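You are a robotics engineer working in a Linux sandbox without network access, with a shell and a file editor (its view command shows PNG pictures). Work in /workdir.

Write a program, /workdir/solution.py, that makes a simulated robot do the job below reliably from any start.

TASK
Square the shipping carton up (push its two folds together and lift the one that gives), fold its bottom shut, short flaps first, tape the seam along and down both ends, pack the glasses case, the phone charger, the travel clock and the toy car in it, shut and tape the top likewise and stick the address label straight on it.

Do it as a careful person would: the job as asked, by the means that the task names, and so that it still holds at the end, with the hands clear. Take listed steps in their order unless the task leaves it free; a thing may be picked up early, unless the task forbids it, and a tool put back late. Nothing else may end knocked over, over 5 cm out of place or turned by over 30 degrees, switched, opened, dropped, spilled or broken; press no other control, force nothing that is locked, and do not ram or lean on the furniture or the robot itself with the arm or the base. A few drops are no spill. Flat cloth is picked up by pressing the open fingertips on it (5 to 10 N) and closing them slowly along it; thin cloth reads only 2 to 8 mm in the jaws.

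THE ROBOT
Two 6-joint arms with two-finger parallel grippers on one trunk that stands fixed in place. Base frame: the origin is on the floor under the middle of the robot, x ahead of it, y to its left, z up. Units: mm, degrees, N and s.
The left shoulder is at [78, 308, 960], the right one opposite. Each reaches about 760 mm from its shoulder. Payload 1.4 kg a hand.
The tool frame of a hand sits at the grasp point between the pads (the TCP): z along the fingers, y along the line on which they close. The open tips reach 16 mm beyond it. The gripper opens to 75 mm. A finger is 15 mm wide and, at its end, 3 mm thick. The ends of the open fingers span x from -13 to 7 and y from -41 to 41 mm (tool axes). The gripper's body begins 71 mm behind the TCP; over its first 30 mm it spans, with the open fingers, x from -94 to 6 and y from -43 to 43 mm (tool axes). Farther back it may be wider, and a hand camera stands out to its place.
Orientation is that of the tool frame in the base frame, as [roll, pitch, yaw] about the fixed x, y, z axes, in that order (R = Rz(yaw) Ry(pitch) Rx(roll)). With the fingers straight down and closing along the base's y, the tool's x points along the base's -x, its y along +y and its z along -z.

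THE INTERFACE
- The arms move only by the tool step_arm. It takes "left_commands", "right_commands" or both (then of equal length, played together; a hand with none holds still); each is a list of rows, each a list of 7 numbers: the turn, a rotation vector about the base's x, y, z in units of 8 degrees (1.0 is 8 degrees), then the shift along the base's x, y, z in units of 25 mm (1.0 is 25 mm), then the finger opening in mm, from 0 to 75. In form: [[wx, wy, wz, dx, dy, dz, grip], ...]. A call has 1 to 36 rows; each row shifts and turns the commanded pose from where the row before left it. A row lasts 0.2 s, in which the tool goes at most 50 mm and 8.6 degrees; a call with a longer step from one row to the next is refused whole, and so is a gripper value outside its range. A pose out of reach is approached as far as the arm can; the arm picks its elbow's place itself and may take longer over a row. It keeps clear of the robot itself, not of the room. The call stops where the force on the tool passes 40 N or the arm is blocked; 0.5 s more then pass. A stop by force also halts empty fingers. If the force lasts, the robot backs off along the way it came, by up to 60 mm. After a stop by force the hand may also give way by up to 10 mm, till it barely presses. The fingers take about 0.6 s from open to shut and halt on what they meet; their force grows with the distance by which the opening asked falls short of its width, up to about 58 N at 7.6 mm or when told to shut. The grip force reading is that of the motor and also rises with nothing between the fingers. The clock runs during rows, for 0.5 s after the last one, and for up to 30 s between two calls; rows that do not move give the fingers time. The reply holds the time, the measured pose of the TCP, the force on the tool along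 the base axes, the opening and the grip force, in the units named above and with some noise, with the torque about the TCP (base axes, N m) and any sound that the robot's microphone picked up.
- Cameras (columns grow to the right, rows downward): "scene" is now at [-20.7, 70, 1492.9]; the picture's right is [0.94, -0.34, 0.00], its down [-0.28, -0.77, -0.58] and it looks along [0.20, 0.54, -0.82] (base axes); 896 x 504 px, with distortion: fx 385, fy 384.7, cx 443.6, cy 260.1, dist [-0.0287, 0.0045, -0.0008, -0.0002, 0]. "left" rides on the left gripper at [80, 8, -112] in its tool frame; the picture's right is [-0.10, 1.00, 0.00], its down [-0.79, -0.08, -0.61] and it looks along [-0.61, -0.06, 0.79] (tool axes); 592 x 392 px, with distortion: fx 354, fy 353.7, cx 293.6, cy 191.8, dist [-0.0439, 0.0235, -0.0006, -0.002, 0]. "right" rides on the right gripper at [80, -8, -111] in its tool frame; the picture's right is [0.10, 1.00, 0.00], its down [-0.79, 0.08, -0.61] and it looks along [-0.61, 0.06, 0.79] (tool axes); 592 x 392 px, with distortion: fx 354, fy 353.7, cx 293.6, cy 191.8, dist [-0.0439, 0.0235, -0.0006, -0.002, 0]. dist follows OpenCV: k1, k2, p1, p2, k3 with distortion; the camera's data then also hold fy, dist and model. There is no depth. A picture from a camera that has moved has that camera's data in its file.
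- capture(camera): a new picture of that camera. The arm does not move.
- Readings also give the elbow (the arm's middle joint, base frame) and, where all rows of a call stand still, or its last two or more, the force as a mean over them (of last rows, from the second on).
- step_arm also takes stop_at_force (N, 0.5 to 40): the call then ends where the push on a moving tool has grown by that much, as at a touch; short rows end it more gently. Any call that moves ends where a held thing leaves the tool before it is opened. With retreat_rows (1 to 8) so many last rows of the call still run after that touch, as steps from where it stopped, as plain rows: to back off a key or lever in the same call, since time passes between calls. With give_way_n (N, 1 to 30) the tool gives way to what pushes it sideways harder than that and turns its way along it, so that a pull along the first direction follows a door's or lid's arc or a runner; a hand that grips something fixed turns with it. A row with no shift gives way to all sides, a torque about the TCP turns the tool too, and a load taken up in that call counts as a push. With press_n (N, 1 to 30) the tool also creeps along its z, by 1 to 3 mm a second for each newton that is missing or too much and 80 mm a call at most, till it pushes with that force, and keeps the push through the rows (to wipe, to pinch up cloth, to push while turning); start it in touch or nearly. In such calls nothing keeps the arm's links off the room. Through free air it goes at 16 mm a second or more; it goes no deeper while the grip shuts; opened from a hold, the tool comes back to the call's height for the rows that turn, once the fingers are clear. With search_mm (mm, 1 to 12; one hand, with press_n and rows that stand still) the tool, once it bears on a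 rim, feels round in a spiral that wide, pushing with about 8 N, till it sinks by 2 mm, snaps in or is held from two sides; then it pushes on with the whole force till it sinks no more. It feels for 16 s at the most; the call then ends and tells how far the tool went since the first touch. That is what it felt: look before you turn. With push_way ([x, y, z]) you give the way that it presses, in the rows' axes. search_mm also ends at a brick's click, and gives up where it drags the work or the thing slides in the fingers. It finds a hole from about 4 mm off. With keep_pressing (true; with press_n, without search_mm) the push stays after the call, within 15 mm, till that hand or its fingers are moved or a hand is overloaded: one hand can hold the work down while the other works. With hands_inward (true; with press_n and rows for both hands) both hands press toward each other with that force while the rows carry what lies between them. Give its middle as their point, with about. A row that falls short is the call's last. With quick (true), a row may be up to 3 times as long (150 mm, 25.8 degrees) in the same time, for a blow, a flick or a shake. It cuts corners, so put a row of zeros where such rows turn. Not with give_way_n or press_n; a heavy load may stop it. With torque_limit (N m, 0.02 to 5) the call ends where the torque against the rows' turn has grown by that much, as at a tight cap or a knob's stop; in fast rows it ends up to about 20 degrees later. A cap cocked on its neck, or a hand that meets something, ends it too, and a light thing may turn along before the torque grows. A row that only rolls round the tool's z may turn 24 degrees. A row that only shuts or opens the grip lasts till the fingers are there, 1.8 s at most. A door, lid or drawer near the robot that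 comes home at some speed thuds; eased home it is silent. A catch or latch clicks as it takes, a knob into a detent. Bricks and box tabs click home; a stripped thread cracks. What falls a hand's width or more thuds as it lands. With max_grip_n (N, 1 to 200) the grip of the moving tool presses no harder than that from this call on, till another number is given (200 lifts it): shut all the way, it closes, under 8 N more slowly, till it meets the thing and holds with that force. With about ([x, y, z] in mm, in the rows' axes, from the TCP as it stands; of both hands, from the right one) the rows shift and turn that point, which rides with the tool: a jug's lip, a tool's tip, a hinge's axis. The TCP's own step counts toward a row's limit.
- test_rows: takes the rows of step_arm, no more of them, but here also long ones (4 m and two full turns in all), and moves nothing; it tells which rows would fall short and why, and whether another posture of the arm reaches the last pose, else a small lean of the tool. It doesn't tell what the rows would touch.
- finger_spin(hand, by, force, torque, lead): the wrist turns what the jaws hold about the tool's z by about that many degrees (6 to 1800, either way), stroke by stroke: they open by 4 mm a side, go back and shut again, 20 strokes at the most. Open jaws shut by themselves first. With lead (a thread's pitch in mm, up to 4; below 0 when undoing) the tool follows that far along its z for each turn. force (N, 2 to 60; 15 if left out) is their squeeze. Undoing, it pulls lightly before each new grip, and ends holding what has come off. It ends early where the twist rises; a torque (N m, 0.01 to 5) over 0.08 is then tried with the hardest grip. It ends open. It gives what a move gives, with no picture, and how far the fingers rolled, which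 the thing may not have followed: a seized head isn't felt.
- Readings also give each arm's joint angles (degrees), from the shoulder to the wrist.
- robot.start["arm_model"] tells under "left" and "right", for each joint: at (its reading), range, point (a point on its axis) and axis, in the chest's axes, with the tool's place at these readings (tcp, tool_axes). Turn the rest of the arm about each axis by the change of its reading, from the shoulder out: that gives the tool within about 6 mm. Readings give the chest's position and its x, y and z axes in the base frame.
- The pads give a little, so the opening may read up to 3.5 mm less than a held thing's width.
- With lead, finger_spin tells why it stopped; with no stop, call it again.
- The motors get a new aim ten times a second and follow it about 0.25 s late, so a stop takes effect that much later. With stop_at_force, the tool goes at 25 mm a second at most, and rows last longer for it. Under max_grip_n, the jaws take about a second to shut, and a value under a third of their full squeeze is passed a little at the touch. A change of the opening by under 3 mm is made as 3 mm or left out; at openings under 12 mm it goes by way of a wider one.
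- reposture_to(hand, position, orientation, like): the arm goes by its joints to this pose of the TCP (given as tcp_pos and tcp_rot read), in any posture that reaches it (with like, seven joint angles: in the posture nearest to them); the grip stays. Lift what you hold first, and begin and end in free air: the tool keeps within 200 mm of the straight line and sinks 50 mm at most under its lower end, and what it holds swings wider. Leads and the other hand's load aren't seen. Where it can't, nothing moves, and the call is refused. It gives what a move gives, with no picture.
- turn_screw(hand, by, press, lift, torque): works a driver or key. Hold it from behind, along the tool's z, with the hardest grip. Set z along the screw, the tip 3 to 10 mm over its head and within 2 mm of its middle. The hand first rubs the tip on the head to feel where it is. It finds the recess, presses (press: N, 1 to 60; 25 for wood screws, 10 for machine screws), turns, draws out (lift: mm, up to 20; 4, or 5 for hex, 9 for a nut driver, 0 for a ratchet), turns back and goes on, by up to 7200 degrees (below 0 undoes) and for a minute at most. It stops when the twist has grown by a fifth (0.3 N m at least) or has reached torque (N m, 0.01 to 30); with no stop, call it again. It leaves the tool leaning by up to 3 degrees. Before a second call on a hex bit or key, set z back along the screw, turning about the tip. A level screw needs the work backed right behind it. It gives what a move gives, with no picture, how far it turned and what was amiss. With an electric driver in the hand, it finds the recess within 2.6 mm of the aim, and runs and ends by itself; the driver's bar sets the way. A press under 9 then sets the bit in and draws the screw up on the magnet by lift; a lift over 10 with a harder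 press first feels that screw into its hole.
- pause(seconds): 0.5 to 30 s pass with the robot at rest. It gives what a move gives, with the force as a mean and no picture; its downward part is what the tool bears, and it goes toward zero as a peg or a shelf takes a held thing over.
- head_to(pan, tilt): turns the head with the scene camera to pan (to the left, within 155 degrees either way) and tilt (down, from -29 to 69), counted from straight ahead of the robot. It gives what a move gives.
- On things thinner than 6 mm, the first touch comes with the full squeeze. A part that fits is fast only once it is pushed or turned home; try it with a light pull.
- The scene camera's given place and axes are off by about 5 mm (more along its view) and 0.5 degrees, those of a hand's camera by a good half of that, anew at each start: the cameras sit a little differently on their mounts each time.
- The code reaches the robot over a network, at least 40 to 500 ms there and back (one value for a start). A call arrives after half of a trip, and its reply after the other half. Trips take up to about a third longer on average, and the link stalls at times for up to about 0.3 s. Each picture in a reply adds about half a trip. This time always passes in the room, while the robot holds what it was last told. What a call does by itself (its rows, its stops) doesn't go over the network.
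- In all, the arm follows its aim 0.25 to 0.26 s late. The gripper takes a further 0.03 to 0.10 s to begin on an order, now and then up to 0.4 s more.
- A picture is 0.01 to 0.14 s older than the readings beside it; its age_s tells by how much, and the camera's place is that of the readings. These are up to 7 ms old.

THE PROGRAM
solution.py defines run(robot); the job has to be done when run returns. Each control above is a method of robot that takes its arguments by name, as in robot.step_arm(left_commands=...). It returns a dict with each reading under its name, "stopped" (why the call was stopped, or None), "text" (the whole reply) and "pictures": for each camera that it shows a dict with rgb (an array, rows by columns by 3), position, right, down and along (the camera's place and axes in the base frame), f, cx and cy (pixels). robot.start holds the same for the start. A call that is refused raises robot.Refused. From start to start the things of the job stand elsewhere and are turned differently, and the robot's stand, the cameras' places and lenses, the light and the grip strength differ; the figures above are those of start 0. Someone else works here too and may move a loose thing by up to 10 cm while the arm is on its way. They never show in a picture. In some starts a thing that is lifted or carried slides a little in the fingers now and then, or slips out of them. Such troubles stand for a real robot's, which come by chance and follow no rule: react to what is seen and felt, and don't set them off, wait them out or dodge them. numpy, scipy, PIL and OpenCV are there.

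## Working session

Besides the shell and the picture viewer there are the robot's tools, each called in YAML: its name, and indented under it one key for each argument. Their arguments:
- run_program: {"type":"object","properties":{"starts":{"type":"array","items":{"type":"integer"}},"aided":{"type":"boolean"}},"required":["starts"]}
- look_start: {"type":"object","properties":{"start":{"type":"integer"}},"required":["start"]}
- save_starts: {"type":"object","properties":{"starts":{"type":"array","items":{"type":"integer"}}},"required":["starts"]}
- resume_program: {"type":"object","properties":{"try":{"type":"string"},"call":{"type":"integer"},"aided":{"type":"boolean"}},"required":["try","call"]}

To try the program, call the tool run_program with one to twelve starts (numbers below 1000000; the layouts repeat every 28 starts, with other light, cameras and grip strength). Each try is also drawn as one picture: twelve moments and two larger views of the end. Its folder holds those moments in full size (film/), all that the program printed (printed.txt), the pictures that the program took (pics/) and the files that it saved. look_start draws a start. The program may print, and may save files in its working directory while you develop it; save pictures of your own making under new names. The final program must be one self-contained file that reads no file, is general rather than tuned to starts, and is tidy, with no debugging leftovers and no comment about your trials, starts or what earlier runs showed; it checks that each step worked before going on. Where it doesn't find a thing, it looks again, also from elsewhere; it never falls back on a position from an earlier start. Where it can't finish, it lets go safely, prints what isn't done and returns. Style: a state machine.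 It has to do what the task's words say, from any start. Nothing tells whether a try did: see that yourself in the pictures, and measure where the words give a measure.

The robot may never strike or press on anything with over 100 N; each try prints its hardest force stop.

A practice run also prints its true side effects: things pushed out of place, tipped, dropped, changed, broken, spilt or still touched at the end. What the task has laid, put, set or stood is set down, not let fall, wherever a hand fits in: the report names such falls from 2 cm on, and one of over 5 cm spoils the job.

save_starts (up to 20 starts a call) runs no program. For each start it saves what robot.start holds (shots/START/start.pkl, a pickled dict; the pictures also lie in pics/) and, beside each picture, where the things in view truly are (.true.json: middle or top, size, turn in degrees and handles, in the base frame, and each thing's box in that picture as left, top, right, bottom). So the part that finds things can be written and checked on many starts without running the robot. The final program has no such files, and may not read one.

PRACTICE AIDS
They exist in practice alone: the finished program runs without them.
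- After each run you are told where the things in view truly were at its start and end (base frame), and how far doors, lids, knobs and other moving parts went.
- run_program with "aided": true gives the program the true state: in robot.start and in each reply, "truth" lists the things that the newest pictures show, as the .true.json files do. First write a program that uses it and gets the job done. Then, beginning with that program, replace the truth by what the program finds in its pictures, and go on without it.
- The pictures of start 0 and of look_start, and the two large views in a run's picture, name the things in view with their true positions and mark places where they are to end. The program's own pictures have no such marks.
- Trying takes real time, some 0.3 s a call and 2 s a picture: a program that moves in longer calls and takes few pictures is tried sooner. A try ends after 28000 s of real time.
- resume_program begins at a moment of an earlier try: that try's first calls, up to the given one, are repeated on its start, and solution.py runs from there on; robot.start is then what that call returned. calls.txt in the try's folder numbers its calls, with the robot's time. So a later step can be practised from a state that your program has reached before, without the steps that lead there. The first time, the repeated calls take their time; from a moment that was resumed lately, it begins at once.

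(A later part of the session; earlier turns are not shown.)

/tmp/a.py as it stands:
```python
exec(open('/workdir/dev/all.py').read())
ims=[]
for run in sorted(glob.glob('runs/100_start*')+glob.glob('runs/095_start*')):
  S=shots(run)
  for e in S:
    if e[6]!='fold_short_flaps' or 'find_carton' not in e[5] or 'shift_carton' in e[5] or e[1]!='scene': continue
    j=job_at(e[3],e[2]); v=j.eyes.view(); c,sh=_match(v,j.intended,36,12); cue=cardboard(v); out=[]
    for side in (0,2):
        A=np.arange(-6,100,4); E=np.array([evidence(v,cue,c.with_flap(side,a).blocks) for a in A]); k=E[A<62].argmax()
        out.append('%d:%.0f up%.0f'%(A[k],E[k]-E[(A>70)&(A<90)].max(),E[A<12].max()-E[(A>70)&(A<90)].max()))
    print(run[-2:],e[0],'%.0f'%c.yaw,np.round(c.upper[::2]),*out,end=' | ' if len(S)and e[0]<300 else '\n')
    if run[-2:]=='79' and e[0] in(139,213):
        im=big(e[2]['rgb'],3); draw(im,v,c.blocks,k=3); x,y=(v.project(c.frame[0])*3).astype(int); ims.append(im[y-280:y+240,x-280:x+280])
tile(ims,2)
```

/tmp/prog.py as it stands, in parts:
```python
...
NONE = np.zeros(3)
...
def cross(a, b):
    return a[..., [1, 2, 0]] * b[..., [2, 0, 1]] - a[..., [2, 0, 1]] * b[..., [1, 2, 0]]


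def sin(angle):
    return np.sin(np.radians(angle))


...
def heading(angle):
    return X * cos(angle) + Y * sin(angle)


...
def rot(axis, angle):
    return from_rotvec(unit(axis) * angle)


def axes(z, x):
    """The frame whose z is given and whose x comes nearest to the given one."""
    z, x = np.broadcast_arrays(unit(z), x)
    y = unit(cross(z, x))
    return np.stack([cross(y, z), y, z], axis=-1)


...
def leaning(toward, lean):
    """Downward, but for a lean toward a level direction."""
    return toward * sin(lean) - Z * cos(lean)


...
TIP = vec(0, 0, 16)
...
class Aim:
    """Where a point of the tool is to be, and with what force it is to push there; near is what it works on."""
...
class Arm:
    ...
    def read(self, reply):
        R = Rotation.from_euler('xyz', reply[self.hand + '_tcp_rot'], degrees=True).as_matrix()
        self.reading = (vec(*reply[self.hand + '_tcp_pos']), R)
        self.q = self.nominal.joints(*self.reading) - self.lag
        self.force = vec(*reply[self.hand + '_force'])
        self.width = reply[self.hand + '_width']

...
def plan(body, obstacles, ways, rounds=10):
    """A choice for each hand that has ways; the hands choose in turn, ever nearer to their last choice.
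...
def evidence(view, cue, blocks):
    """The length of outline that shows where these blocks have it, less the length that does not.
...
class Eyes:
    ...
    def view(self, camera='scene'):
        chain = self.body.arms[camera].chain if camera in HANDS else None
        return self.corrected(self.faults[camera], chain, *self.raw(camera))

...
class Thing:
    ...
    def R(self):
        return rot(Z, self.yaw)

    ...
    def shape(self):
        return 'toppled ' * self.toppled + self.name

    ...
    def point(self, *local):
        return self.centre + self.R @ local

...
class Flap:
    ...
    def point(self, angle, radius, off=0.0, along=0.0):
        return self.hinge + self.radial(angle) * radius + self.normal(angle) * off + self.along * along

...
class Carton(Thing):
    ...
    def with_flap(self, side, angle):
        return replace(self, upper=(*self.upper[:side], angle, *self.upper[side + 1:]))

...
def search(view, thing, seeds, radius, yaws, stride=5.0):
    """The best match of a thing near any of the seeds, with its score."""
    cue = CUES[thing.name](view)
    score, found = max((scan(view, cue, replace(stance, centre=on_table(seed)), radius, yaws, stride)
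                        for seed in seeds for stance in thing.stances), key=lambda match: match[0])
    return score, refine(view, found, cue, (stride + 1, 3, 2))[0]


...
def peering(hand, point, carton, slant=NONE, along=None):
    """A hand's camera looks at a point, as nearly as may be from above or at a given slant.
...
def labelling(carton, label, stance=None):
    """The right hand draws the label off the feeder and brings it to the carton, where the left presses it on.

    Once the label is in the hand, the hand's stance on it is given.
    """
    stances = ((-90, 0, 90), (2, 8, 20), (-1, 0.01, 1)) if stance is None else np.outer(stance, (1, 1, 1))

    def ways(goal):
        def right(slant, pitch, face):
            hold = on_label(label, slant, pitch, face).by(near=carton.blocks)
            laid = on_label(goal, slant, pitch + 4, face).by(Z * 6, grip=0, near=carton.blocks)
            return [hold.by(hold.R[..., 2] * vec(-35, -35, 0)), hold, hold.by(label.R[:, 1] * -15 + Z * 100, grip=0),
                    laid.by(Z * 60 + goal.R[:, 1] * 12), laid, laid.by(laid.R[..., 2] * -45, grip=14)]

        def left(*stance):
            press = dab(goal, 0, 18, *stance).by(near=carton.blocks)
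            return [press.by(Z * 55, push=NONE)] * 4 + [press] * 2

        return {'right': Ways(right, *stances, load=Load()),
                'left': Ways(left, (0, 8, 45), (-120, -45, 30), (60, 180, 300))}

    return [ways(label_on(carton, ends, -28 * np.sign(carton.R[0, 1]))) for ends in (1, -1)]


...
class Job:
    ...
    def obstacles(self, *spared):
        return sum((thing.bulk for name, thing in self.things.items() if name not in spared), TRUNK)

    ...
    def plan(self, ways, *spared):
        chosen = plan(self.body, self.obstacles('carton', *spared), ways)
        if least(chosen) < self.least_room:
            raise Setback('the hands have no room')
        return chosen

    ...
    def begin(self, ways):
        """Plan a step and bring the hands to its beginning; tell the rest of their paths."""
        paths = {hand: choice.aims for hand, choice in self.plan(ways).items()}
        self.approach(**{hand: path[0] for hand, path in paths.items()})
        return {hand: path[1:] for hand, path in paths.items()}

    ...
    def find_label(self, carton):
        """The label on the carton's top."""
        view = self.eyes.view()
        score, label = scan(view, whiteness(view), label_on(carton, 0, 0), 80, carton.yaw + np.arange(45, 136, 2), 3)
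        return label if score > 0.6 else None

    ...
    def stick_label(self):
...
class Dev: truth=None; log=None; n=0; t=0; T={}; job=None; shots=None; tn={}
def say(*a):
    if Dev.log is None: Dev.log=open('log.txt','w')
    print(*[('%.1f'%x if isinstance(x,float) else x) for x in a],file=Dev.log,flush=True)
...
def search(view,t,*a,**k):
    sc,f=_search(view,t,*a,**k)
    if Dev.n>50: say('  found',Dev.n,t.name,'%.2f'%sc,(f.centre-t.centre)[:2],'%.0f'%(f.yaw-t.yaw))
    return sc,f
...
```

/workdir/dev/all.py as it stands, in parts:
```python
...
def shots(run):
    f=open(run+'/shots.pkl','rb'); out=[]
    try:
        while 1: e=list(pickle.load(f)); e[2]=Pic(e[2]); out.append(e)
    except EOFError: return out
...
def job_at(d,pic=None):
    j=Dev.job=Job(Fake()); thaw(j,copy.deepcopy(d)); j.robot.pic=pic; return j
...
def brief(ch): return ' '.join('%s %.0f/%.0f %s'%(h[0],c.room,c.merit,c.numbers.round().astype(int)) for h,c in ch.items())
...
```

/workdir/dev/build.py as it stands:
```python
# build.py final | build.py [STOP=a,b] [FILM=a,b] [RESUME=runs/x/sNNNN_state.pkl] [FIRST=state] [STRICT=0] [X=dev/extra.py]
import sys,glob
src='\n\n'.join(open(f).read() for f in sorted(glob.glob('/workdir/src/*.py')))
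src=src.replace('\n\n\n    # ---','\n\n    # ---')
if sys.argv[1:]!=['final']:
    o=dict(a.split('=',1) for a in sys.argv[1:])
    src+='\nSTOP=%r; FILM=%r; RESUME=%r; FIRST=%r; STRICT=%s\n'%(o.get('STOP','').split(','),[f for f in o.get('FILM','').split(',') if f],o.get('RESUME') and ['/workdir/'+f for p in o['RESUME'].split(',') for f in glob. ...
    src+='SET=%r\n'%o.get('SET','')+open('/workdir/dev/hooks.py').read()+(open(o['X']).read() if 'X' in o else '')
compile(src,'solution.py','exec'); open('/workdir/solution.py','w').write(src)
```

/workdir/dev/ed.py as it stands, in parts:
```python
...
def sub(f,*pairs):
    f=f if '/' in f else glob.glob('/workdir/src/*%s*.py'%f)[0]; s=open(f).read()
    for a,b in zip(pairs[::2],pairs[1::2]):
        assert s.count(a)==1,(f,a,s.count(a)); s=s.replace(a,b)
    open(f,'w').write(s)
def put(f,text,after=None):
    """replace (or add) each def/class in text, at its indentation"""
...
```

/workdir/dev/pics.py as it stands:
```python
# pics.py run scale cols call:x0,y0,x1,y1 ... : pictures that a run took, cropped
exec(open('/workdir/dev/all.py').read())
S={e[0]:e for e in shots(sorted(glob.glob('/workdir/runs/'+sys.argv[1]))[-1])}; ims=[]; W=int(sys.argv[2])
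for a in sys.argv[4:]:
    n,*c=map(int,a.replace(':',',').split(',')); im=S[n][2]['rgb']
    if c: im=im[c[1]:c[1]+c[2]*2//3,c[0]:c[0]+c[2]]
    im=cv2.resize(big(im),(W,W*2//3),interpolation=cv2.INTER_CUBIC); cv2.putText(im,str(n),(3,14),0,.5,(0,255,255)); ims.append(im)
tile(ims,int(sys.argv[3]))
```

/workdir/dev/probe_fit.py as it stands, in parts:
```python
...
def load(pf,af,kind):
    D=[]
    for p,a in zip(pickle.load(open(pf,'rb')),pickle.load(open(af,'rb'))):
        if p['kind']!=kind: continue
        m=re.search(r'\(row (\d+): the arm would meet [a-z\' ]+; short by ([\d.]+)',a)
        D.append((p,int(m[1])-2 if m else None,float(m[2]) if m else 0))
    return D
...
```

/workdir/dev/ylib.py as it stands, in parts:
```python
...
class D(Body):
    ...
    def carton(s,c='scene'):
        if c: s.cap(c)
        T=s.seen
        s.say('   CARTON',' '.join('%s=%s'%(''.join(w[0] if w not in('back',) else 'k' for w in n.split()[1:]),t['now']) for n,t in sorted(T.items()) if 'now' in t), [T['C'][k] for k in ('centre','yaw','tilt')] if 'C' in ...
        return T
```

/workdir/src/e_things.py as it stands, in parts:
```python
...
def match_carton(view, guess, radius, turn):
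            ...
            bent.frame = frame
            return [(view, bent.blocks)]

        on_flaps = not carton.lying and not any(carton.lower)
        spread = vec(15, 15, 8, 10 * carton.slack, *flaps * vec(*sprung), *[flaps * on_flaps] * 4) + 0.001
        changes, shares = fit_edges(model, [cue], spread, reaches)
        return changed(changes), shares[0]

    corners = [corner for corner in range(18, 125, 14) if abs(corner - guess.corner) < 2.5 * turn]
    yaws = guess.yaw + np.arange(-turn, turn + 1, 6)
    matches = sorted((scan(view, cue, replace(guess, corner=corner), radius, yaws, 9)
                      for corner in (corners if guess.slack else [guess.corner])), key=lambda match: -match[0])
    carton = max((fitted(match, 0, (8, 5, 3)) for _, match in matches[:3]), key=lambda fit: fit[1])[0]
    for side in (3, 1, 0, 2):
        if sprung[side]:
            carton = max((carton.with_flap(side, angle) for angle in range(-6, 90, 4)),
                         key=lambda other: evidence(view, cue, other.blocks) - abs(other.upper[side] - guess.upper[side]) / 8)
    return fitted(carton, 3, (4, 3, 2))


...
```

View /tmp/m.png

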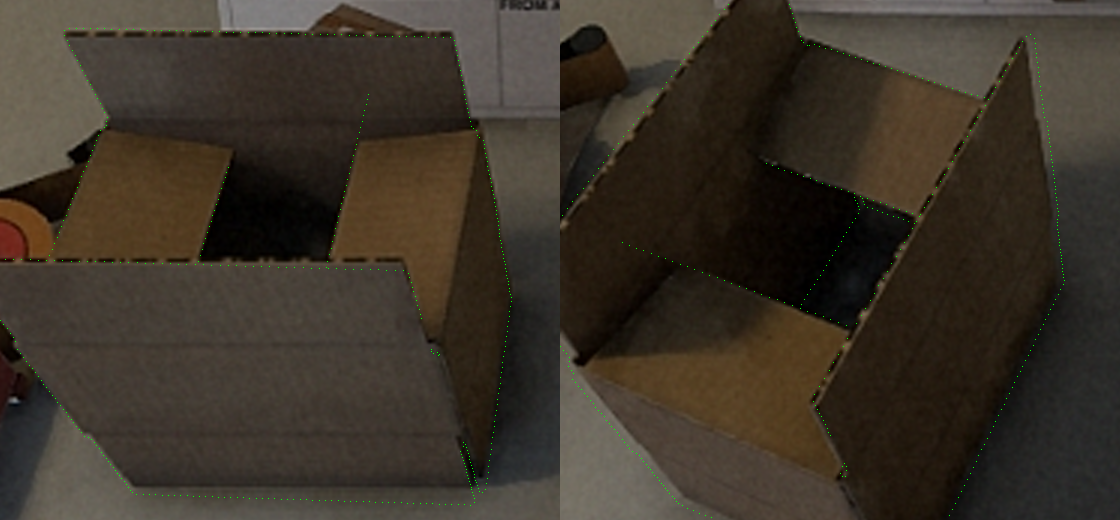

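```bash
cd /workdir && cat > /tmp/e.py <<'E'
exec(open('/workdir/dev/ed.py').read())
sub('e_things',"""            carton = max((carton.with_flap(side, angle) for angle in range(-6, 90, 4)),
                         key=lambda other: evidence(view, cue, other.blocks) - abs(other.upper[side] - guess.upper[side]) / 8)
""","""            carton = max((carton.with_flap(side, angle) for angle in range(-6, 90 if side % 2 else 110, 4)), key=likelihood)
""","""    corners = [corner for""","""    def likelihood(carton):
        return evidence(view, cue, carton.blocks) - abs(np.subtract(carton.upper, guess.upper)).sum() / 8

    corners = [corner for""")
E
python3 /tmp/e.py; python3 /tmp/a.py | sed -E 's/[0-9-]+:-?[0-9]+ up-?[0-9]+//g' | tr '\n' ' ' | tr -s ' '; echo; sed -n '352,380p;455,479p' runs/100_start79/log.txt | cut -c1-230
```

```text
65 159 -72 [86. 96.] | 65 511 -37 [79. 77.] 67 149 -70 [86. 87.] | 67 513 -66 [78. 77.] 68 132 -113 [92. 96.] | 68 533 -48 [75. 82.] 70 134 -71 [82. 98.] | 71 166 -104 [86. 89.] | 71 458 -28 [73. 78.] 73 128 -81 [88. 82.] | 73 483 -76 [74. 85.] 74 135 -68 [91. 86.] | 74 497 -14 [88. 86.] 75 145 -110 [77. 95.] | 75 469 -48 [74. 79.] 76 147 -115 [90. 93.] | 76 554 -41 [74. 86.] 77 163 -61 [94. 87.] | 77 514 -41 [75. 85.] 79 139 -125 [99. 99.] | 79 171 -126 [97. 98.] | 79 213 -54 [101. 100.] | 79 539 -31 [74. 85.] 80 148 -68 [84. 94.] | 80 520 -31 [76. 86.] 81 138 -78 [87. 84.] | 81 897 -41 [78. 82.] 82 173 -111 [74. 91.] | 82 574 -75 [80. 81.] 83 131 -90 [82. 90.] | 83 452 -46 [76. 83.] 85 150 -52 [97. 96.] | 85 541 -51 [87. 84.] 86 144 -66 [90. 86.] | 86 542 -59 [77. 87.] 87 127 -110 [90. 94.] | 87 463 -46 [76. 88.] 88 157 -69 [80. 96.] | 88 509 -40 [72. 82.] 89 115 -107 [95. 99.] | 89 469 -30 [88. 88.] 
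== tape 572 t 1366.3 cpu 549.8
  plan l 20/16 [ 55 -38   0] r 25/23 [57  0  0]
  restate l [ 0.  4. -5.] False
578 perf l -3,-4,6 p0 w75 r 1,-2,0 p0 w75 ktf=57 ftf=46 ltf=87 rtf=88 C=441,-60,792/147/90
  seen 581 (475 2 -35.9) S c90 [90 51 90 48] -> (472 2 -33.1) S c90 [90 51 90 48] 0.97 err [ 73. 126.   1.] -180.1 
  seen 581 (446 -18 -30.6) S c90 [90 51 90 48] -> (472 2 -33.1) S c90 [90 51 90 48] 0.97 err [ 73. 126.   1.] -180.1 
  plan l 25/24 [  8  -7 413 280]
  found 586 gun 0.66 [ 0.5 -2.9] -0
  plan l 25/25 [ 0 60]
  plan l 25/25 [ 0 60]
592 take l 5,-3,9 p0 w60 ktf=53 ftf=46 ltf=87 rtf=88 C=441,-60,792/147/90
597 set_ l 1,0,1 p0 w22 ktf=53 ftf=46 ltf=87 rtf=88 C=441,-60,792/147/90
  handle 2.5
599 take l 1,-1,-3 p0 w22 ktf=53 ftf=46 ltf=87 rtf=88 C=441,-60,792/147/90
  plan l 19/19 [48] r 25/22 [ 75  28  94 144]
  handle 4.2
  plan l 17/17 [48] r 25/22 [ 76  28 103 160]
606 tape r 2,-2,-6 p14 w0 ktf=53 C=441,-60,792/147/90 R[18 27 87] b48 y2
607 tape l 4,3,5 p0 w22 ktf=53 C=441,-60,792/147/90 R[19 27 71] b48 y1
  >> 612 heard: rip, rip, rip, rip
613 tape l -1,1,-3 p0 w22  C=441,-60,792/147/90 R[-144    6  -21] b56 y-1
  >> 616 heard: rip
616 feel l 4,-2,3 p4 w22  C=441,-60,792/147/90 R[-126    1  -21] b55 y-1
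  feel [1.6]
  >> 617 heard: rip, snap, rip, snap
618 tape l -2,1,0 p0 w22 r 2,0,-5 p0 w0  C=442,-58,792/146/90 R[-148    4   23] b41 y1
  >> 620 left hand out of reach, approached as far as the arm can: row 4 (row 4: joint 4 at its end (1 is at the shoulder); short by 9.0 mm and 2.0 degrees)
SETBACK the arm was stopped (out of reach) ['tape', 'put_back', 'approach', 'travel', 'follow', 'go']
== recover 620 t 1499.9 cpu 587.4
== take_label 743 t 1801.5 cpu 634.1
  plan l 25/20 [ 36 -45   0] r 25/24 [ 41 -25   0]
753 perf l 0,-2,6 p0 w75 r -1,-1,-2 p0 w75  C=600,-116,792/-124/90 clock=512,-56,771/-39/0
  seen 756 (531 -76 -126.4) S c90 [90 90 90 90] -> (526 -75 -123.7) S c90 [90 90 90 90] 0.92 err [-10.  -2.   1.] 0.3 
  seen 756 (486 -101 -64.6) S c90 [90 90 90 90] -> (533 -74 -58.7) S c90 [90 90 90 90] 0.36 err [-1. 82.  1.] 65.3 
  plan r 25/25 [  2  -3 219 228]
  found 759 label 0.85 [-1.7  0.6] 0
  plan r 21/18 [-37  15   0] l 25/20 [ 31 -44 143]
761 take r -3,-1,0 p0 w40  C=600,-116,792/-124/90
766 set_ r -1,0,8 p0 w0  C=600,-116,792/-124/90 label=401,-496,822/-126/9
767 take r -2,1,2 p0 w0  C=600,-116,792/-124/90 label=385,-479,894/-125/29
== stick_label 770 t 1881.6 cpu 655.4
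  plan r 21/21 [-37  15   0] l 25/20 [ 31 -44 143]
774 stic r -1,-2,0 p0 w0  C=600,-113,792/-124/90 label=494,-87,870/-36/24
777 stic r 2,3,3 p0 w0  C=600,-113,792/-124/90 label=495,-92,854/-35/7
  restate l [-0. -1. -5.] False
784 stic l -3,3,3 p8 w0  C=601,-113,792/-124/90
785 stic r 2,2,3 p0 w14  C=601,-113,792/-124/90 label=495,-93,848/-35/7
786 stic l 0,0,3 p0 w0  C=601,-113,792/-124/90
== smooth_label 786 t 1908.1 cpu 655.9
  seen 791 (526 -75 -123.7) S c90 [90 90 90 90] -> (526 -73 -123.6) S c90 [90 90 90 90] 0.94 err [-11.  -3.   1.] 0.4 
  plan r 25/22 [ 11  15 132]
803 perf r 0,1,4 p0 w0  C=601,-113,792/-124/90
  seen 805 (526 -73 -123.6) S c90 [90 90 90 90] -> (526 -73 -123.6) S c90 [90 90 90 90] 0.94 err [-11.  -2.   1.] 0.4 
== stop end 806 1977.8
```

```bash
cd /workdir && cat > /tmp/a.py <<'E'
exec(open('/workdir/dev/all.py').read())
for run in sorted(glob.glob('runs/100_start*')):
  S=shots(run); e=S[-1]
  print(run[-2:],[{k:v for k,v in t.items() if k not in('name','box')} for t in e[4] if 'address' in t['name']])
E
python3 /tmp/a.py; ls runs/100_start79 runs/100_start79/film | grep -v pkl | head -30; for s in 77 80 82 85; do grep -h "label=" runs/100_start$s/log.txt | sed -E 's/C=[^ ]* //' | tr '\n' ';'; echo; done
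```

```text
77 [{'centre': [470.0, 43.0, 845.0], 'size': [76.0, 114.0, 0.0], 'yaw': -126.0, 'tilt': 0, 'foot_top_z': [844.0, 845.0]}]
78 [{'centre': [447.0, -522.0, 815.0], 'size': [76.0, 114.0, 0.0], 'yaw': -99.0, 'tilt': 0, 'foot_top_z': [814.0, 816.0]}]
79 [{'centre': [495.0, -93.0, 848.0], 'size': [76.0, 114.0, 0.0], 'yaw': -35.0, 'tilt': 7, 'foot_top_z': [845.0, 852.0]}]
80 [{'centre': [436.0, 119.0, 845.0], 'size': [76.0, 114.0, 0.0], 'yaw': -114.0, 'tilt': 0, 'foot_top_z': [845.0, 845.0]}]
81 [{'centre': [466.0, 33.0, 845.0], 'size': [76.0, 114.0, 0.0], 'yaw': -134.0, 'tilt': 0, 'foot_top_z': [845.0, 845.0]}]
82 [{'centre': [416.0, -24.0, 845.0], 'size': [76.0, 114.0, 0.0], 'yaw': -124.0, 'tilt': 0, 'foot_top_z': [845.0, 845.0]}]
83 [{'centre': [356.0, -61.0, 845.0], 'size': [76.0, 114.0, 0.0], 'yaw': -31.0, 'tilt': 0, 'foot_top_z': [845.0, 845.0]}]
85 [{'centre': [499.0, -116.0, 845.0], 'size': [76.0, 114.0, 0.0], 'yaw': -7.0, 'tilt': 0, 'foot_top_z': [845.0, 845.0]}]
86 [{'centre': [479.0, 38.0, 845.0], 'size': [76.0, 114.0, 0.0], 'yaw': -138.0, 'tilt': 0, 'foot_top_z': [844.0, 845.0]}]
87 [{'centre': [527.0, 15.0, 887.0], 'size': [76.0, 114.0, 0.0], 'yaw': -146.0, 'tilt': 29, 'foot_top_z': [858.0, 915.0]}]
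88 [{'centre': [438.0, 125.0, 845.0], 'size': [76.0, 114.0, 0.0], 'yaw': -118.0, 'tilt': 0, 'foot_top_z': [845.0, 845.0]}]
89 [{'centre': [433.0, -27.0, 845.0], 'size': [76.0, 114.0, 0.0], 'yaw': -154.0, 'tilt': 0, 'foot_top_z': [844.0, 845.0]}]
runs/100_start79:
calls.txt
film
film.png
log.txt
pics
printed.txt
settle.txt
solution.py

runs/100_start79/film:
00_0s.png
01_185s.png
02_714s.png
03_946s.png
04_1129s.png
05_1325s.png
06_1546s.png
07_1660s.png
08_1718s.png
09_1836s.png
10_1931s.png
11_1979s.png
358 perf l -4,1,-2 p0 w40 r 0,3,1 p0 w40  case=469,-222,762/93/0 charger=561,-297,758/87/0 clock=563,-221,772/96/0 car=561,-143,763/94/0 label=703,-145,815/-53/0;685 set_ r 2,0,5 p0 w0  label=704,-145,820/-53/2;686 take r 1,-1,-3 p0 w0  label=690,-161,893/-53/27;693 stic r -1,-1,-4 p0 w0  label=475,36,866/-125/22;697 stic r 1,0,3 p0 w0  label=471,42,852/-125/4;702 stic r 1,1,1 p0 w14  label=470,43,847/-126/0;703 stic l -2,-4,-5 p0 w0  label=470,43,845/-126/0;
375 perf l -2,-1,0 p0 w40 r 0,0,1 p0 w40 rw=88 case=531,-144,762/-78/0 charger=428,-84,758/-84/0 clock=438,-158,772/-75/0 car=451,-235,763/-77/0 label=679,-130,815/-95/0;677 set_ r 1,1,9 p0 w0 rw=88 label=680,-130,820/-95/1;678 take r 1,0,2 p0 w0 rw=88 label=660,-132,895/-94/26;685 stic r -1,-1,-2 p0 w0 rw=88 label=441,116,867/-112/22;687 stic r 3,-1,5 p0 w0 rw=88 label=438,120,853/-112/9;690 stic l -3,1,2 p8 w0 rw=88 label=437,120,852/-113/6;691 stic r 1,1,3 p0 w14 rw=88 label=436,119,846/-114/0;
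435 perf l 1,0,-2 p0 w40 r -2,1,1 p0 w40 rw=87 case=486,-403,762/-73/0 charger=379,-351,758/-79/0 clock=395,-425,772/-70/0 car=415,-500,763/-72/0 label=665,-358,815/-101/0;745 set_ r 3,-1,13 p0 w0  label=666,-358,819/-101/1;746 take r -1,-2,-2 p0 w0  label=643,-358,886/-101/28;755 stic r 1,2,7 p0 w0  label=422,-26,872/-123/31;760 stic r 0,0,3 p0 w0  label=418,-25,852/-123/6;765 stic r 1,1,3 p0 w14  label=417,-24,847/-124/5;766 stic l -2,0,-5 p0 w0  label=416,-24,845/-124/0;
414 pack r -1,0,-2 p0 w48  case=306,-437,762/-122/0 charger=274,-322,758/-128/0 clock=229,-383,772/-119/0 car=185,-448,763/-121/0 label=446,-502,815/-124/0;723 set_ r 0,-1,9 p0 w0 rw=87 label=447,-503,822/-125/4;724 take r 1,1,-1 p0 w0 rw=87 label=432,-487,889/-125/29;731 stic r 0,-2,-1 p0 w0 rw=87 label=498,-108,868/-9/23;732 stic r 1,1,6 p0 w0 rw=87 label=500,-115,854/-8/10;738 stic r 1,0,3 p0 w14 rw=87 label=499,-116,848/-7/0;739 stic l -2,0,-3 p0 w0 rw=87 label=499,-116,845/-7/0;
```

```bash
cd /workdir; cat > /tmp/a.py <<'E'
import cv2,numpy as np
im=cv2.imread('/workdir/runs/100_start79/film.png'); print(im.shape); im2=cv2.imread('/workdir/runs/100_start79/film/11_1979s.png'); print(im2.shape)
cv2.imwrite('/tmp/m.png',im[int(im.shape[0]*.55):])
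E
python3 /tmp/a.py; cat dev/x1.py
```

```text
(1000, 1280, 3)
(400, 640, 3)
def extra(job):
    body=job.body; shut=job.things['carton']; y=shut.R[:,1]; back=body.right.aim
    def press(side,up,f=9):
        body.go(step=6,left=[body.left.aim.by(shut.R[:,0]*-10,push=NONE),rolling(shut,0,-136,up,58,0,0).by(y*side),rolling(shut,0,-125,up,58,-f,0).by(y*side)],right=[back.by(push=NONE)]*2+[back.by(push=back.push*f/9)])
    for side in (4,8,12,16): press(side,-26)
    for side in (36,32,28,24,20,16): press(side,-45)
    for f in (2,3,4,5,6): press(15,-68,f)
    job.robot.capture(camera='scene')
```

View /tmp/m.png

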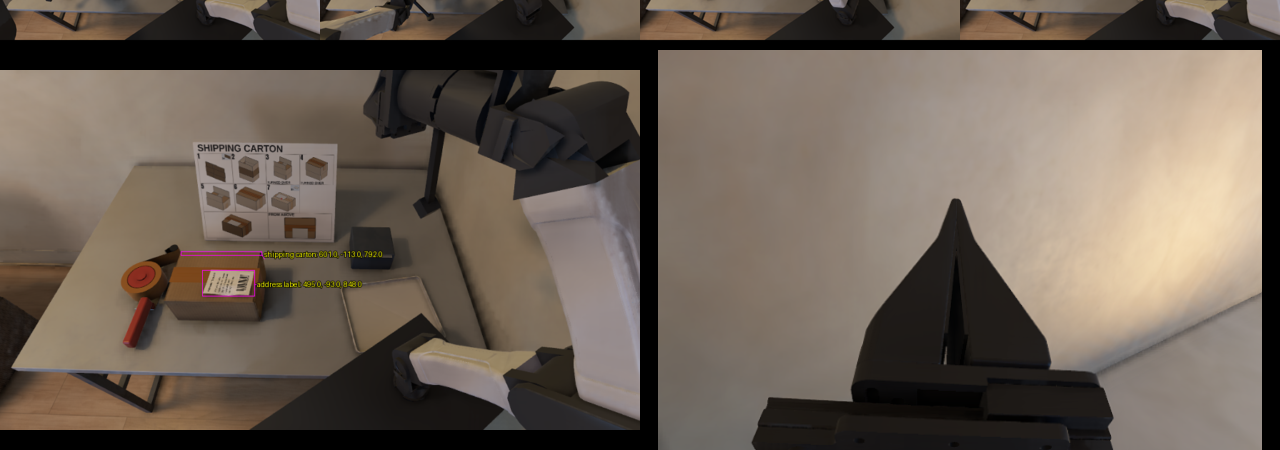

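```bash
cd /workdir && cat > dev/x1.py <<'E'
def extra(job):
    c=job.things['carton']; label=job.find_label(c)
    for slant in (label.R[:,0]*2*np.sign(label.R[0,0]),NONE):
        job.begin(peering('left',label.point(0,0,75),c,slant)); job.eyes.view('left'); say(Dev.T['address label'])
E
python3 dev/build.py RESUME='100_start79/s0770*' X=dev/x1.py FILM=stick_label,left,right STRICT=1
```

```text
(no output)
```

resume_program:
  try: "100_start79"
  call: 770
  aided: true

```text
start 79: the program ran to its end; ended at 1995 s after 63 calls; force stops 0; side effects: none; picture: runs/104_start79/film.png
truly, at the start (base frame, mm): glasses case middle [278.0, -450.0, 762.0], turned -112.0 degrees; shipping carton inside top [460.0, -45.0, 818.0], turned -124.0 degrees; phone charger middle [227.0, -342.0, 758.0], turned -118.0 degrees; travel clock middle [193.0, -410.0, 772.0], turned -109.0 degrees; address label middle [401.0, -494.0, 815.0], turned -124.0 degrees; lost property tray middle [236.0, -431.0, 747.0], turned -114.0 degrees; label feeder middle [423.0, -509.0, 777.0], turned -124.0 degrees; shipping carton back bottom flap middle [339.0, -144.0, 751.0], turned to 0.0 degrees (shut 90.0, open 0.0); shipping carton front bottom flap middle [423.0, -20.0, 742.0], turned to 0.0 degrees (shut 90.0, open 0.0); shipping carton right bottom flap middle [323.0, -176.0, 744.0], turned to -0.0 degrees (shut 90.0, open 0.0); shipping carton left bottom flap middle [446.0, 7.0, 748.0], turned to 0.0 degrees (shut 90.0, open 0.0); shipping carton right wall middle [393.0, -223.0, 744.0], turned to 2.0 degrees (shut 90.0, open 0.0); shipping carton right top flap middle [463.0, -271.0, 744.0], turned to -0.0 degrees (shut 90.0, open 0.0); shipping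 carton back wall middle [413.0, -194.0, 751.0], turned to 178.0 degrees (shut 90.0, open 0.0); shipping carton back top flap middle [486.0, -244.0, 751.0], turned to 0.0 degrees (shut 90.0, open 0.0); shipping carton left wall middle [516.0, -41.0, 748.0], turned to 2.0 degrees (shut 90.0, open 0.0)
truly, at the end (base frame, mm): address label middle [492.0, -97.0, 848.0], turned -35.0 degrees; shipping carton back top flap middle [504.0, -49.0, 843.0], turned to 90.3 degrees (shut 90.0, open 0.0); shipping carton right top flap middle [495.0, -132.0, 839.0], turned to 90.0 degrees (shut 90.0, open 0.0); shipping carton front top flap middle [568.0, -92.0, 843.0], turned to 90.1 degrees (shut 90.0, open 0.0); shipping carton left top flap middle [577.0, -10.0, 839.0], turned to 89.9 degrees (shut 90.0, open 0.0); shipping carton back wall middle [472.0, -28.0, 792.0], turned to 90.3 degrees (shut 90.0, open 0.0); shipping carton right wall middle [473.0, -163.0, 792.0], turned to 89.7 degrees (shut 90.0, open 0.0); shipping carton left wall middle [599.0, 22.0, 792.0], turned to 89.7 degrees (shut 90.0, open 0.0); red tape gun middle [648.0, 114.0, 769.0], turned -35.0 degrees; carton leaflet middle [726.0, -328.0, 873.0], turned -124.0 degrees
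truly, parts that move: shipping carton back bottom flap turns from 90 (shut) to 0 (open) degrees: 0 at the start, -0.5 to 90.6 on the way, 90 at the end; shipping carton front bottom flap turns from 90 (shut) to 0 (open) degrees: 0 at the start, -0.4 to 90.7 on the way, 90 at the end; shipping carton right bottom flap turns from 90 (shut) to 0 (open) degrees: -0 at the start, -0.8 to 162.7 on the way, 89.7 at the end; shipping carton left bottom flap turns from 90 (shut) to 0 (open) degrees: 0 at the start, -0.7 to 164.9 on the way, 89.7 at the end; shipping carton right wall turns from 90 (shut) to 0 (open) degrees: 2 at the start, 2 to 135 on the way, 89.7 at the end; shipping carton right top flap turns from 90 (shut) to 0 (open) degrees: -0 at the start, -0 to 164 on the way, 90 at the end; shipping carton back wall turns from 90 (shut) to 0 (open) degrees: 178 at the start, 45 to 178 on the way, 90.3 at the end; shipping carton back top flap turns from 90 (shut) to 0 (open) degrees: 0 at the start, -2 to 90.3 on the way, 90.3 at the end
```

```bash
cd /workdir && cut -c1-220 runs/104_start79/log.txt; python3 - <<'E'
exec(open('/workdir/dev/all.py').read())
print([(e[0],e[1][0]) for e in shots('runs/104_start79')])
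E
```

```text
resumed 770 stick_label 0.4
== stick_label 770 t 0 cpu 1.6
  plan r 21/21 [-37  15   0] l 25/20 [ 31 -44 143]
774 stic r 0,-2,0 p0 w0  C=600,-113,792/-124/90 case=571,-79,765/-123/0 label=494,-87,870/-35/24
778 stic r 0,-1,3 p0 w0  C=600,-113,792/-124/90 label=493,-96,853/-35/7
  restate l [-0. -0. -4.] False
788 stic l -1,0,4 p0 w0  C=600,-113,792/-124/90
792 stic l -3,1,3 p8 w0  C=600,-113,792/-124/90
796 stic r 1,-1,4 p0 w14  C=600,-114,792/-124/90 label=492,-97,851/-35/7
800 stic r 1,-1,3 p0 w14  C=600,-114,792/-124/90 label=492,-97,848/-35/7
804 stic l 0,0,1 p0 w0  C=600,-114,792/-124/90
== smooth_label 807 t 1913.5 cpu 2.8
  seen 812 (526 -75 -123.7) S c90 [90 90 90 90] -> (526 -73 -123.8) S c90 [90 90 90 90] 0.93 err [-11.  -2.   1.] 0.2 
  plan r 25/22 [ 10  10 127]
822 perf r -3,3,-3 p0 w0  C=600,-114,792/-124/90
  seen 824 (526 -73 -123.8) S c90 [90 90 90 90] -> (526 -73 -123.9) S c90 [90 90 90 90] 0.91 err [-11.  -2.   1.] 0.1 
== stop end 825 1982.0
  plan l 25/25 [  0   0 180 230]
{'name': 'address label', 'centre': [492.0, -97.0, 848.0], 'size': [76.0, 114.0, 0.0], 'yaw': -35.0, 'tilt': 7, 'foot_top_z': [845.0, 851.0]}
  plan l 25/24 [  6  -6 257 235]
{'name': 'address label', 'centre': [492.0, -97.0, 848.0], 'size': [76.0, 114.0, 0.0], 'yaw': -35.0, 'tilt': 7, 'foot_top_z': [845.0, 851.0]}
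[(773, 's'), (775, 's'), (776, 'r'), (777, 'l'), (779, 's'), (780, 'r'), (781, 'l'), (789, 's'), (790, 'r'), (791, 'l'), (793, 's'), (794, 'r'), (795, 'l'), (797, 's'), (798, 'r'), (799, 'l'), (801, 's'), (802, 'r'), (803, 'l'), (805, 's'), (806, 'r'), (807, 'l'), (812, 's'), (813, 's'), (816, 's'), (824, 's'), (825, 's'), (826, 's'), (830, 'l'), (833, 'l')]
```

```bash
cd /workdir && python3 dev/pics.py 104_start79 520 2 780 794 795 803 830 833
```

```text
(no output)
```

View /tmp/m.png

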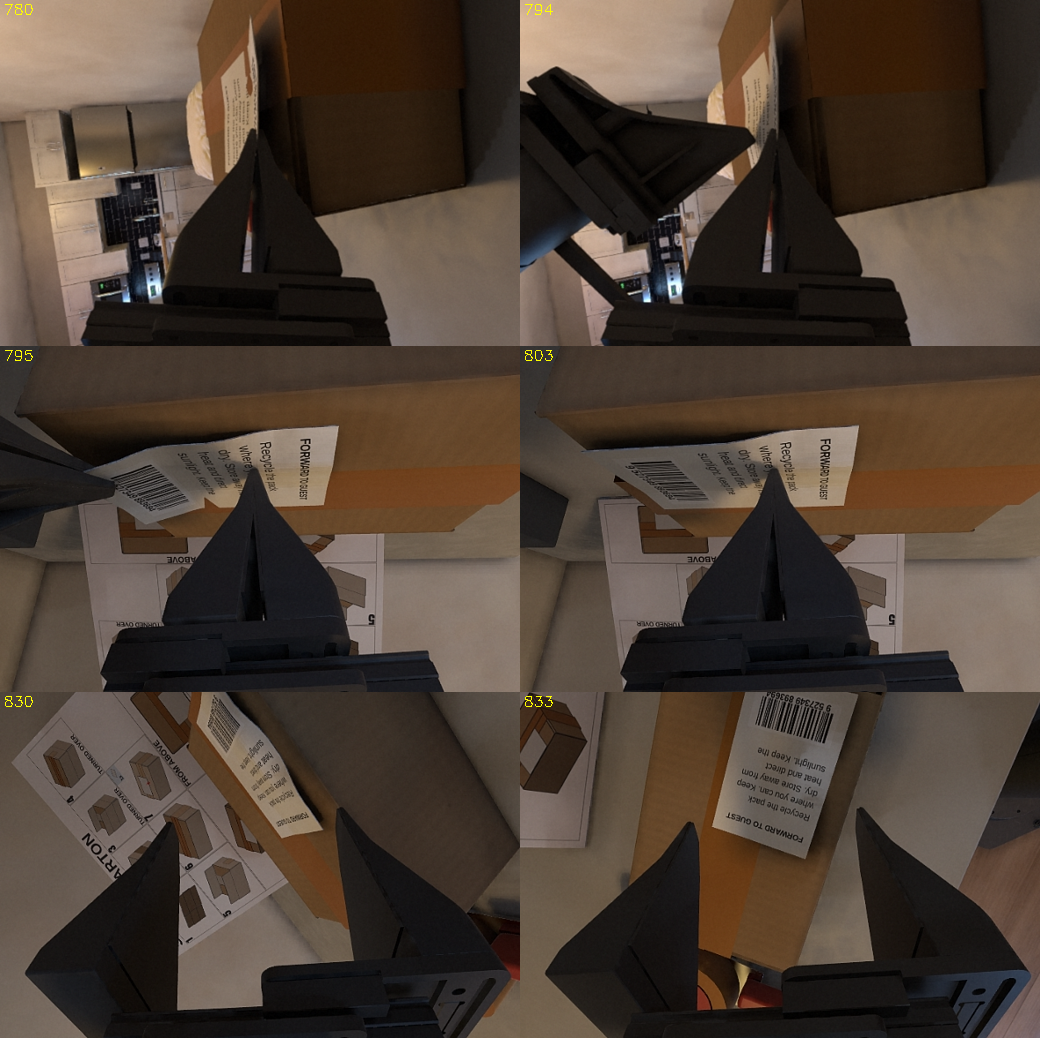

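```bash
cd /workdir && cat > dev/lab.py <<'E'
import re,glob,sys,math
for run in sorted(sum((glob.glob('runs/%s_start*'%r) for r in sys.argv[1:]),[])):
    txt=open(run+'/log.txt').read()
    if '== stick_label' not in txt: continue
    seg=txt[txt.rindex('== stick_label'):]; m=re.search(r'plan r \S+ \[([^\]]*)\]',seg)
    if not m: continue
    s,p,f=map(int,m[1].split())
    print(run[5:],s,p,'roll %.0f'%((p+4)*math.sin(math.radians(s))),*re.findall(r'(\w{4} [lr]) .*label=-?\d+,-?\d+,(\S+)',seg))
E
python3 dev/lab.py 094 095 097 100 | tr -d "'(),"
```

```text
Traceback (most recent call last):
  File "/workdir/dev/lab.py", line 7, in <module>
    s,p,f=map(int,m[1].split())
    ^^^^^
ValueError: too many values to unpack (expected 3)
```

```bash
cd /workdir && python3 dev/lab.py 095 097 100 | tr -d "'(),"
```

```text
095_start65 19 13 roll 6 stic r 864/-122/20 stic r 850/-123/2 stic r 847/-123/0 perf l 845/-123/0
095_start67 22 10 roll 5 stic r 870/-135/27 stic r 851/-136/5 stic r 847/-136/0 stic l 845/-136/0
095_start68 29 12 roll 8 stic r 867/-125/23 stic r 852/-126/7 stic r 847/-126/0
095_start71 -63 16 roll -18
095_start73 17 11 roll 4 stic r 870/-127/27 stic r 851/-127/5 stic r 846/-128/0
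095_start74 -37 11 roll -9 stic r 869/32/24 stic r 852/32/7 stic r 848/33/0 stic l 845/33/0
095_start75 19 11 roll 5 stic r 867/-130/24 stic r 851/-130/5 stic r 847/-130/0
095_start76 39 12 roll 10 stic r 870/-152/25 stic r 853/-151/9 perf l 740/-147/180
097_start71 -59 8 roll -10 stic r 869/45/23 stic r 851/45/11 stic r 847/46/4 stic l 845/46/0
100_start77 15 11 roll 4 stic r 866/-125/22 stic r 852/-125/4 stic r 847/-126/0 stic l 845/-126/0
100_start79 -37 15 roll -11 stic r 870/-36/24 stic r 854/-35/7 stic r 848/-35/7
100_start80 38 12 roll 10 stic r 867/-112/22 stic r 853/-112/9 stic l 852/-113/6 stic r 846/-114/0
100_start81 20 7 roll 4 stic r 867/-134/24 stic r 849/-134/3 stic r 846/-134/0
100_start82 8 12 roll 2 stic r 872/-123/31 stic r 852/-123/6 stic r 847/-124/5 stic l 845/-124/0
100_start83 18 17 roll 6 stic r 869/-31/25 stic r 853/-31/6 stic r 848/-31/6 stic l 845/-31/1
100_start85 -37 14 roll -11 stic r 868/-9/23 stic r 854/-8/10 stic r 848/-7/0 stic l 845/-7/0
100_start86 25 11 roll 6 stic r 870/-137/26 stic r 852/-137/6 stic r 847/-138/0 stic l 845/-138/0
100_start87 33 10 roll 8
100_start88 18 13 roll 5 stic r 867/-117/24 stic r 851/-117/2 stic r 846/-118/0
100_start89 39 20 roll 15 stic r 871/-150/25 stic r 856/-151/13 stic r 845/-154/1
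```

```bash
cd /workdir && cat > /tmp/a.py <<'E'
exec(open('/workdir/dev/all.py').read())
for f in sorted(glob.glob('runs/100_start*/s*stick_label.pkl')+glob.glob('runs/095_start*/s*stick_label.pkl')):
    j=job_at(pickle.load(open(f,'rb'))[2]); c=j.things['carton']
    print(f[14:16],brief(plan(j.body,j.obstacles('carton','label'),labelling(c,j.label_hold[0]))).split(' l ')[0],end=' | ')
E
python3 /tmp/a.py; cat > /tmp/e.py <<'E'
exec(open('/workdir/dev/ed.py').read())
put('f_moves','''
def on_label(label, slant, face, pitch=0.0, slope=0.0):
    """Fingertips that close from above and below on the label's free end.

    They pitch down along themselves, or slope along the label, which bends it without a twist.
    """
    ahead = heading(label.yaw + 90 + slant)
    R = rot(label.R[:, 0], -slope) @ axes(leaning(ahead, 90 - pitch), cross(ahead, Z) * np.sign(face))
    return Aim(label.point(0, -45, 75) + label.R[:, 0] * 21 * sin(slant), R, TIP, grip=40)
''')
sub('f_moves',"((-90, 0, 90), (2, 8, 20), (-1, 0.01, 1))","((-90, 0, 90), (-1, 0.01, 1), (2, 8, 20), (6, 12, 28))",
"def right(slant, pitch, face):","def right(slant, face, pitch, slope):","on_label(label, slant, pitch, face).by","on_label(label, slant, face, pitch).by",
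"on_label(goal, slant, pitch + 4, face)","on_label(goal, slant, face, slope=slope)",
""" if stance is None else np.outer(stance, (1, 1, 1))
""","""
    if stance is not None:
        stances = np.outer(stance, (1, 1, 1))
""")
E
python3 /tmp/e.py; echo; echo; python3 /tmp/a.py
```

```text
65 r 21/19 [18 13  0] | 67 r 20/19 [22 11  0] | 68 r 21/18 [25 15  0] | 71 r 15/10 [-63  16   0] | 73 r 20/20 [17 11  0] | 74 r 18/17 [-37  11   0] | 75 r 20/19 [20 12  0] | 76 r 18/17 [38 12  0] | 77 r 20/20 [15 11  0] | 79 r 21/18 [-37  15   0] | 80 r 19/18 [38 12  0] | 81 r 13/12 [20  7  0] | 82 r 21/20 [ 8 12  0] | 83 r 23/19 [18 17  0] | 83 r 23/19 [18 16  0] | 85 r 21/19 [-37  14   0] | 86 r 20/19 [25 11  0] | 87 r 18/17 [33 10  0] | 87 r 18/17 [33 10  0] | 87 r 18/17 [33 10  0] | 87 r 18/17 [33 10  0] | 87 r 18/17 [33 10  0] | 88 r 21/19 [18 13  0] | 89 r 15/8 [39 20  0] | 

65 r 21/19 [18  0 14 16] | 67 r 19/19 [22  0  9 14] | 68 r 21/18 [24  0 15 15] | 71 r 15/10 [-58   0  12  22] | 73 r 20/19 [17  0 12 12] | 74 r 18/17 [-36   0  12  13] | 75 r 20/19 [19  0 11 13] | 76 r 18/13 [32  0 15 20] | 77 r 20/20 [16  0 11 13] | 79 r 18/13 [-42   0   7  23] | 80 r 20/19 [13  0 10 16] | 81 r 15/14 [19  0  7 16] | 82 r 21/20 [10  0 12 15] | 83 r 19/16 [19  0 14 17] | 83 r 19/16 [20  0 14 19] | 85 r 3/2 [-27   0  11  13] | 86 r 20/19 [25  0 11 13] | 87 r 18/18 [32  0 10 11] | 87 r 18/18 [32  0 10 11] | 87 r 18/18 [32  0 10 11] | 87 r 18/18 [32  0 10 11] | 87 r 18/18 [32  0 10 11] | 88 r 19/18 [18  0  9 17] | 89 r 16/8 [39  0 20 12] | 
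```

```bash
cd /workdir && cat runs/100_start85/printed.txt; grep -n -B22 -m1 "gun is not to be seen" runs/100_start85/log.txt | cut -c1-170; grep "found.*gun" runs/100_start85/log.txt | tail -14 | tr '\n' ';'; echo; cat runs/100_start89/printed.txt;  grep -B9 "in the hand's way" runs/100_start89/log.txt | cut -c1-200; grep " pack " runs/100_start89/settle.txt | tr '\n' ';'
```

```text
113 fold_short_flaps the carton is out of square
209 tape the gun is not to be seen
311 tape the gun is not to be seen
105-179 insi l 0,4,-1 p0 w46 r 1,9,-1 p7 w21  C=355,-96,866/-51/90
106-180 insi l 2,0,8 p0 w46 r -1,3,4 p0 w27 kbf=53 fbf=50 C=357,-96,866/-51/90
107-181 insi l 2,0,4 p0 w46 r -1,2,5 p0 w27 kbf=53 fbf=46 C=357,-96,866/-51/90
108-  seen 183 (408 -51 -51.8) S c90 [90 46 90 46] -> (409 -52 -51.0) S c90 [90 51 90 56] 0.80 err [-8. -5.  1.] 0.0 fbf=46
109-  seen 183 (408 -51 -51.8) S c90 [95  0 94  0] -> (415 -51 -51.2) S c90 [95  0 94  0] 0.38 err [-2. -3.  1.] -0.2 fbf=46
110-== tape 183 t 457.1 cpu 200.8
111-  plan l 25/24 [ 15  -4 408 278]
112-  found 187 gun 0.55 [5.2 2.9] 1
113-  found 187 gun 0.55 [6.7 3.2] 2
114-  found 190 gun 0.78 [-0.   0.2] 0
115-  plan l 25/24 [ 15  -5 409 283]
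116-  found 194 gun 0.55 [6.2 2.7] 1
117-  found 194 gun 0.56 [7.3 3.1] 1
118-  found 196 gun 0.77 [ 0.1 -0.2] -0
119-  plan l 25/24 [ 11  -7 404 278]
120-  found 199 gun 0.57 [3.7 3.3] 1
121-  found 199 gun 0.52 [4.  3.3] 1
122-  found 201 gun 0.78 [-0.2 -0.1] -0
123-  plan l 25/24 [ 15  -4 408 278]
124-  found 207 gun 0.56 [6.3 5.2] 1
125-  found 207 gun 0.58 [7.4 5.1] 3
126-  found 209 gun 0.77 [0.1 0. ] -0
127:SETBACK the gun is not to be seen ['tape', 'take_gun', 'look_at_gun', 'look_closely']
  found 311 gun 0.76 [ 0. -0.] -0;  found 326 gun 0.51 [5.3 4.8] 1;  found 326 gun 0.54 [5.3 4.8] 1;  found 329 gun 0.76 [0.2 0.1] -0;  found 335 gun 0.53 [4.7 2.8] 1;  found 335 gun 0.55 [4.8 2.8] 1;  found 337 gun 0.77 [-0.2 -0.1] 0;  found 340 gun 0.54 [4.5 3.5] 1;  found 588 gun 0.58 [5. 4.] 1;  found 646 gun 0.58 [-2.9  2.7] 1;  found 694 gun 0.56 [3.4 3.9] 1;  found 694 gun 0.53 [4.7 3.9] 3;  found 697 gun 0.75 [-2.8 -1.4] -0;  found 703 gun 0.58 [6.6 4.8] 1;
295 pack something is in the hand's way
321 pack something is in the hand's way
559 tape the tape has not stuck all the way
281 perf l 0,2,-1 p0 w40 rw=87 C=421,-14,792/114/90
  restate r [-1.  0. -4.] False
  seen 284 (505 22 -67.1) S c90 [0 0 0 0] -> (506 17 -65.6) S c90 [0 0 0 0] 0.76 err [155.  63.   1.] -179.6 
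  seen 284 (505 22 -67.1) L c90 [0 0 0 0] -> (551 32 -68.0) L c90 [0 0 0 0] 0.49 err [130.  46. 104.] -182.0 
== pack 284 t 763.7 cpu 255.1
  plan r 25/25 [  2   2 196 228]
  found 288 charger 0.86 [-7.4 -3.4] -1
  plan r 17/9 [-15  15 -28   1  -6   0  14]
291 pack r -7,1,14 p0 w48  C=421,-14,792/114/90 case=234,-360,762/92/0 charger=305,-414,758/85/0 clock=328,-363,772/95/0 car=328,-285,763/93/0 label=496,-348,815/-104/0
SETBACK something is in the hand's way ['pack', 'reach', 'settle', 'settle']
--
== pack 303 t 793.9 cpu 256.1
  plan r 25/25 [  0  -1 199 228]
  restate r [-1.  2.  2.] False
  found 310 charger 0.38 [ 17.  -23.3] 5
  found 310 charger 0.79 [-11.8  26.8] 0
  plan r 25/25 [  2   0 189 223]
  found 313 charger 0.81 [-3.   0.7] 0
  plan r 15/8 [-16  15 -26  12  -6   0  20]
317 pack r -7,-4,23 p0 w48  C=421,-14,792/114/90 charger=309,-411,758/86/0 car=329,-284,763/93/0
SETBACK something is in the hand's way ['pack', 'reach', 'settle', 'settle']
287 pack r3.1 = 2.0;289 pack = 0.6;309 pack r6.4 r6.6 r3.4 r2.1 = 1.6;312 pack r4.2 = 0.3;315 pack r2.7 = 1.1;331 pack = 1.8;338 pack l2.9 r4.9 l2.8 l3.7 = 1.9 1.6;345 pack r4.1 = 0.9;349 pack r2.0 r3.0 = 1.1;354 pack r5.1 r2.5 = 1.4;358 pack r3.3 = 0.9;366 pack r3.2 = 1.2;371 pack r2.2 r2.5 r3.0 = 0.6;375 pack r1.4 r2.9 = 0.7;382 pack r4.1 r2.7 r2.4 r2.3 = 1.9;386 pack r7.6 = 1.8;397 pack r2.0 r2.0 r3.1 = 0.8;400 pack r4.3 = 1.2;403 pack r3.9 = 0.6;407 pack r2.3 = 1.8;410 pack = 0.9;421 pack r4.2 r2.3 r2.2 = 1.4;424 pack r3.3 = 1.3;430 pack r1.5 r2.2 r2.1 r3.0 = 2.5;435 pack r3.5 r4.2 = 1.1;438 pack = 3.0;
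```

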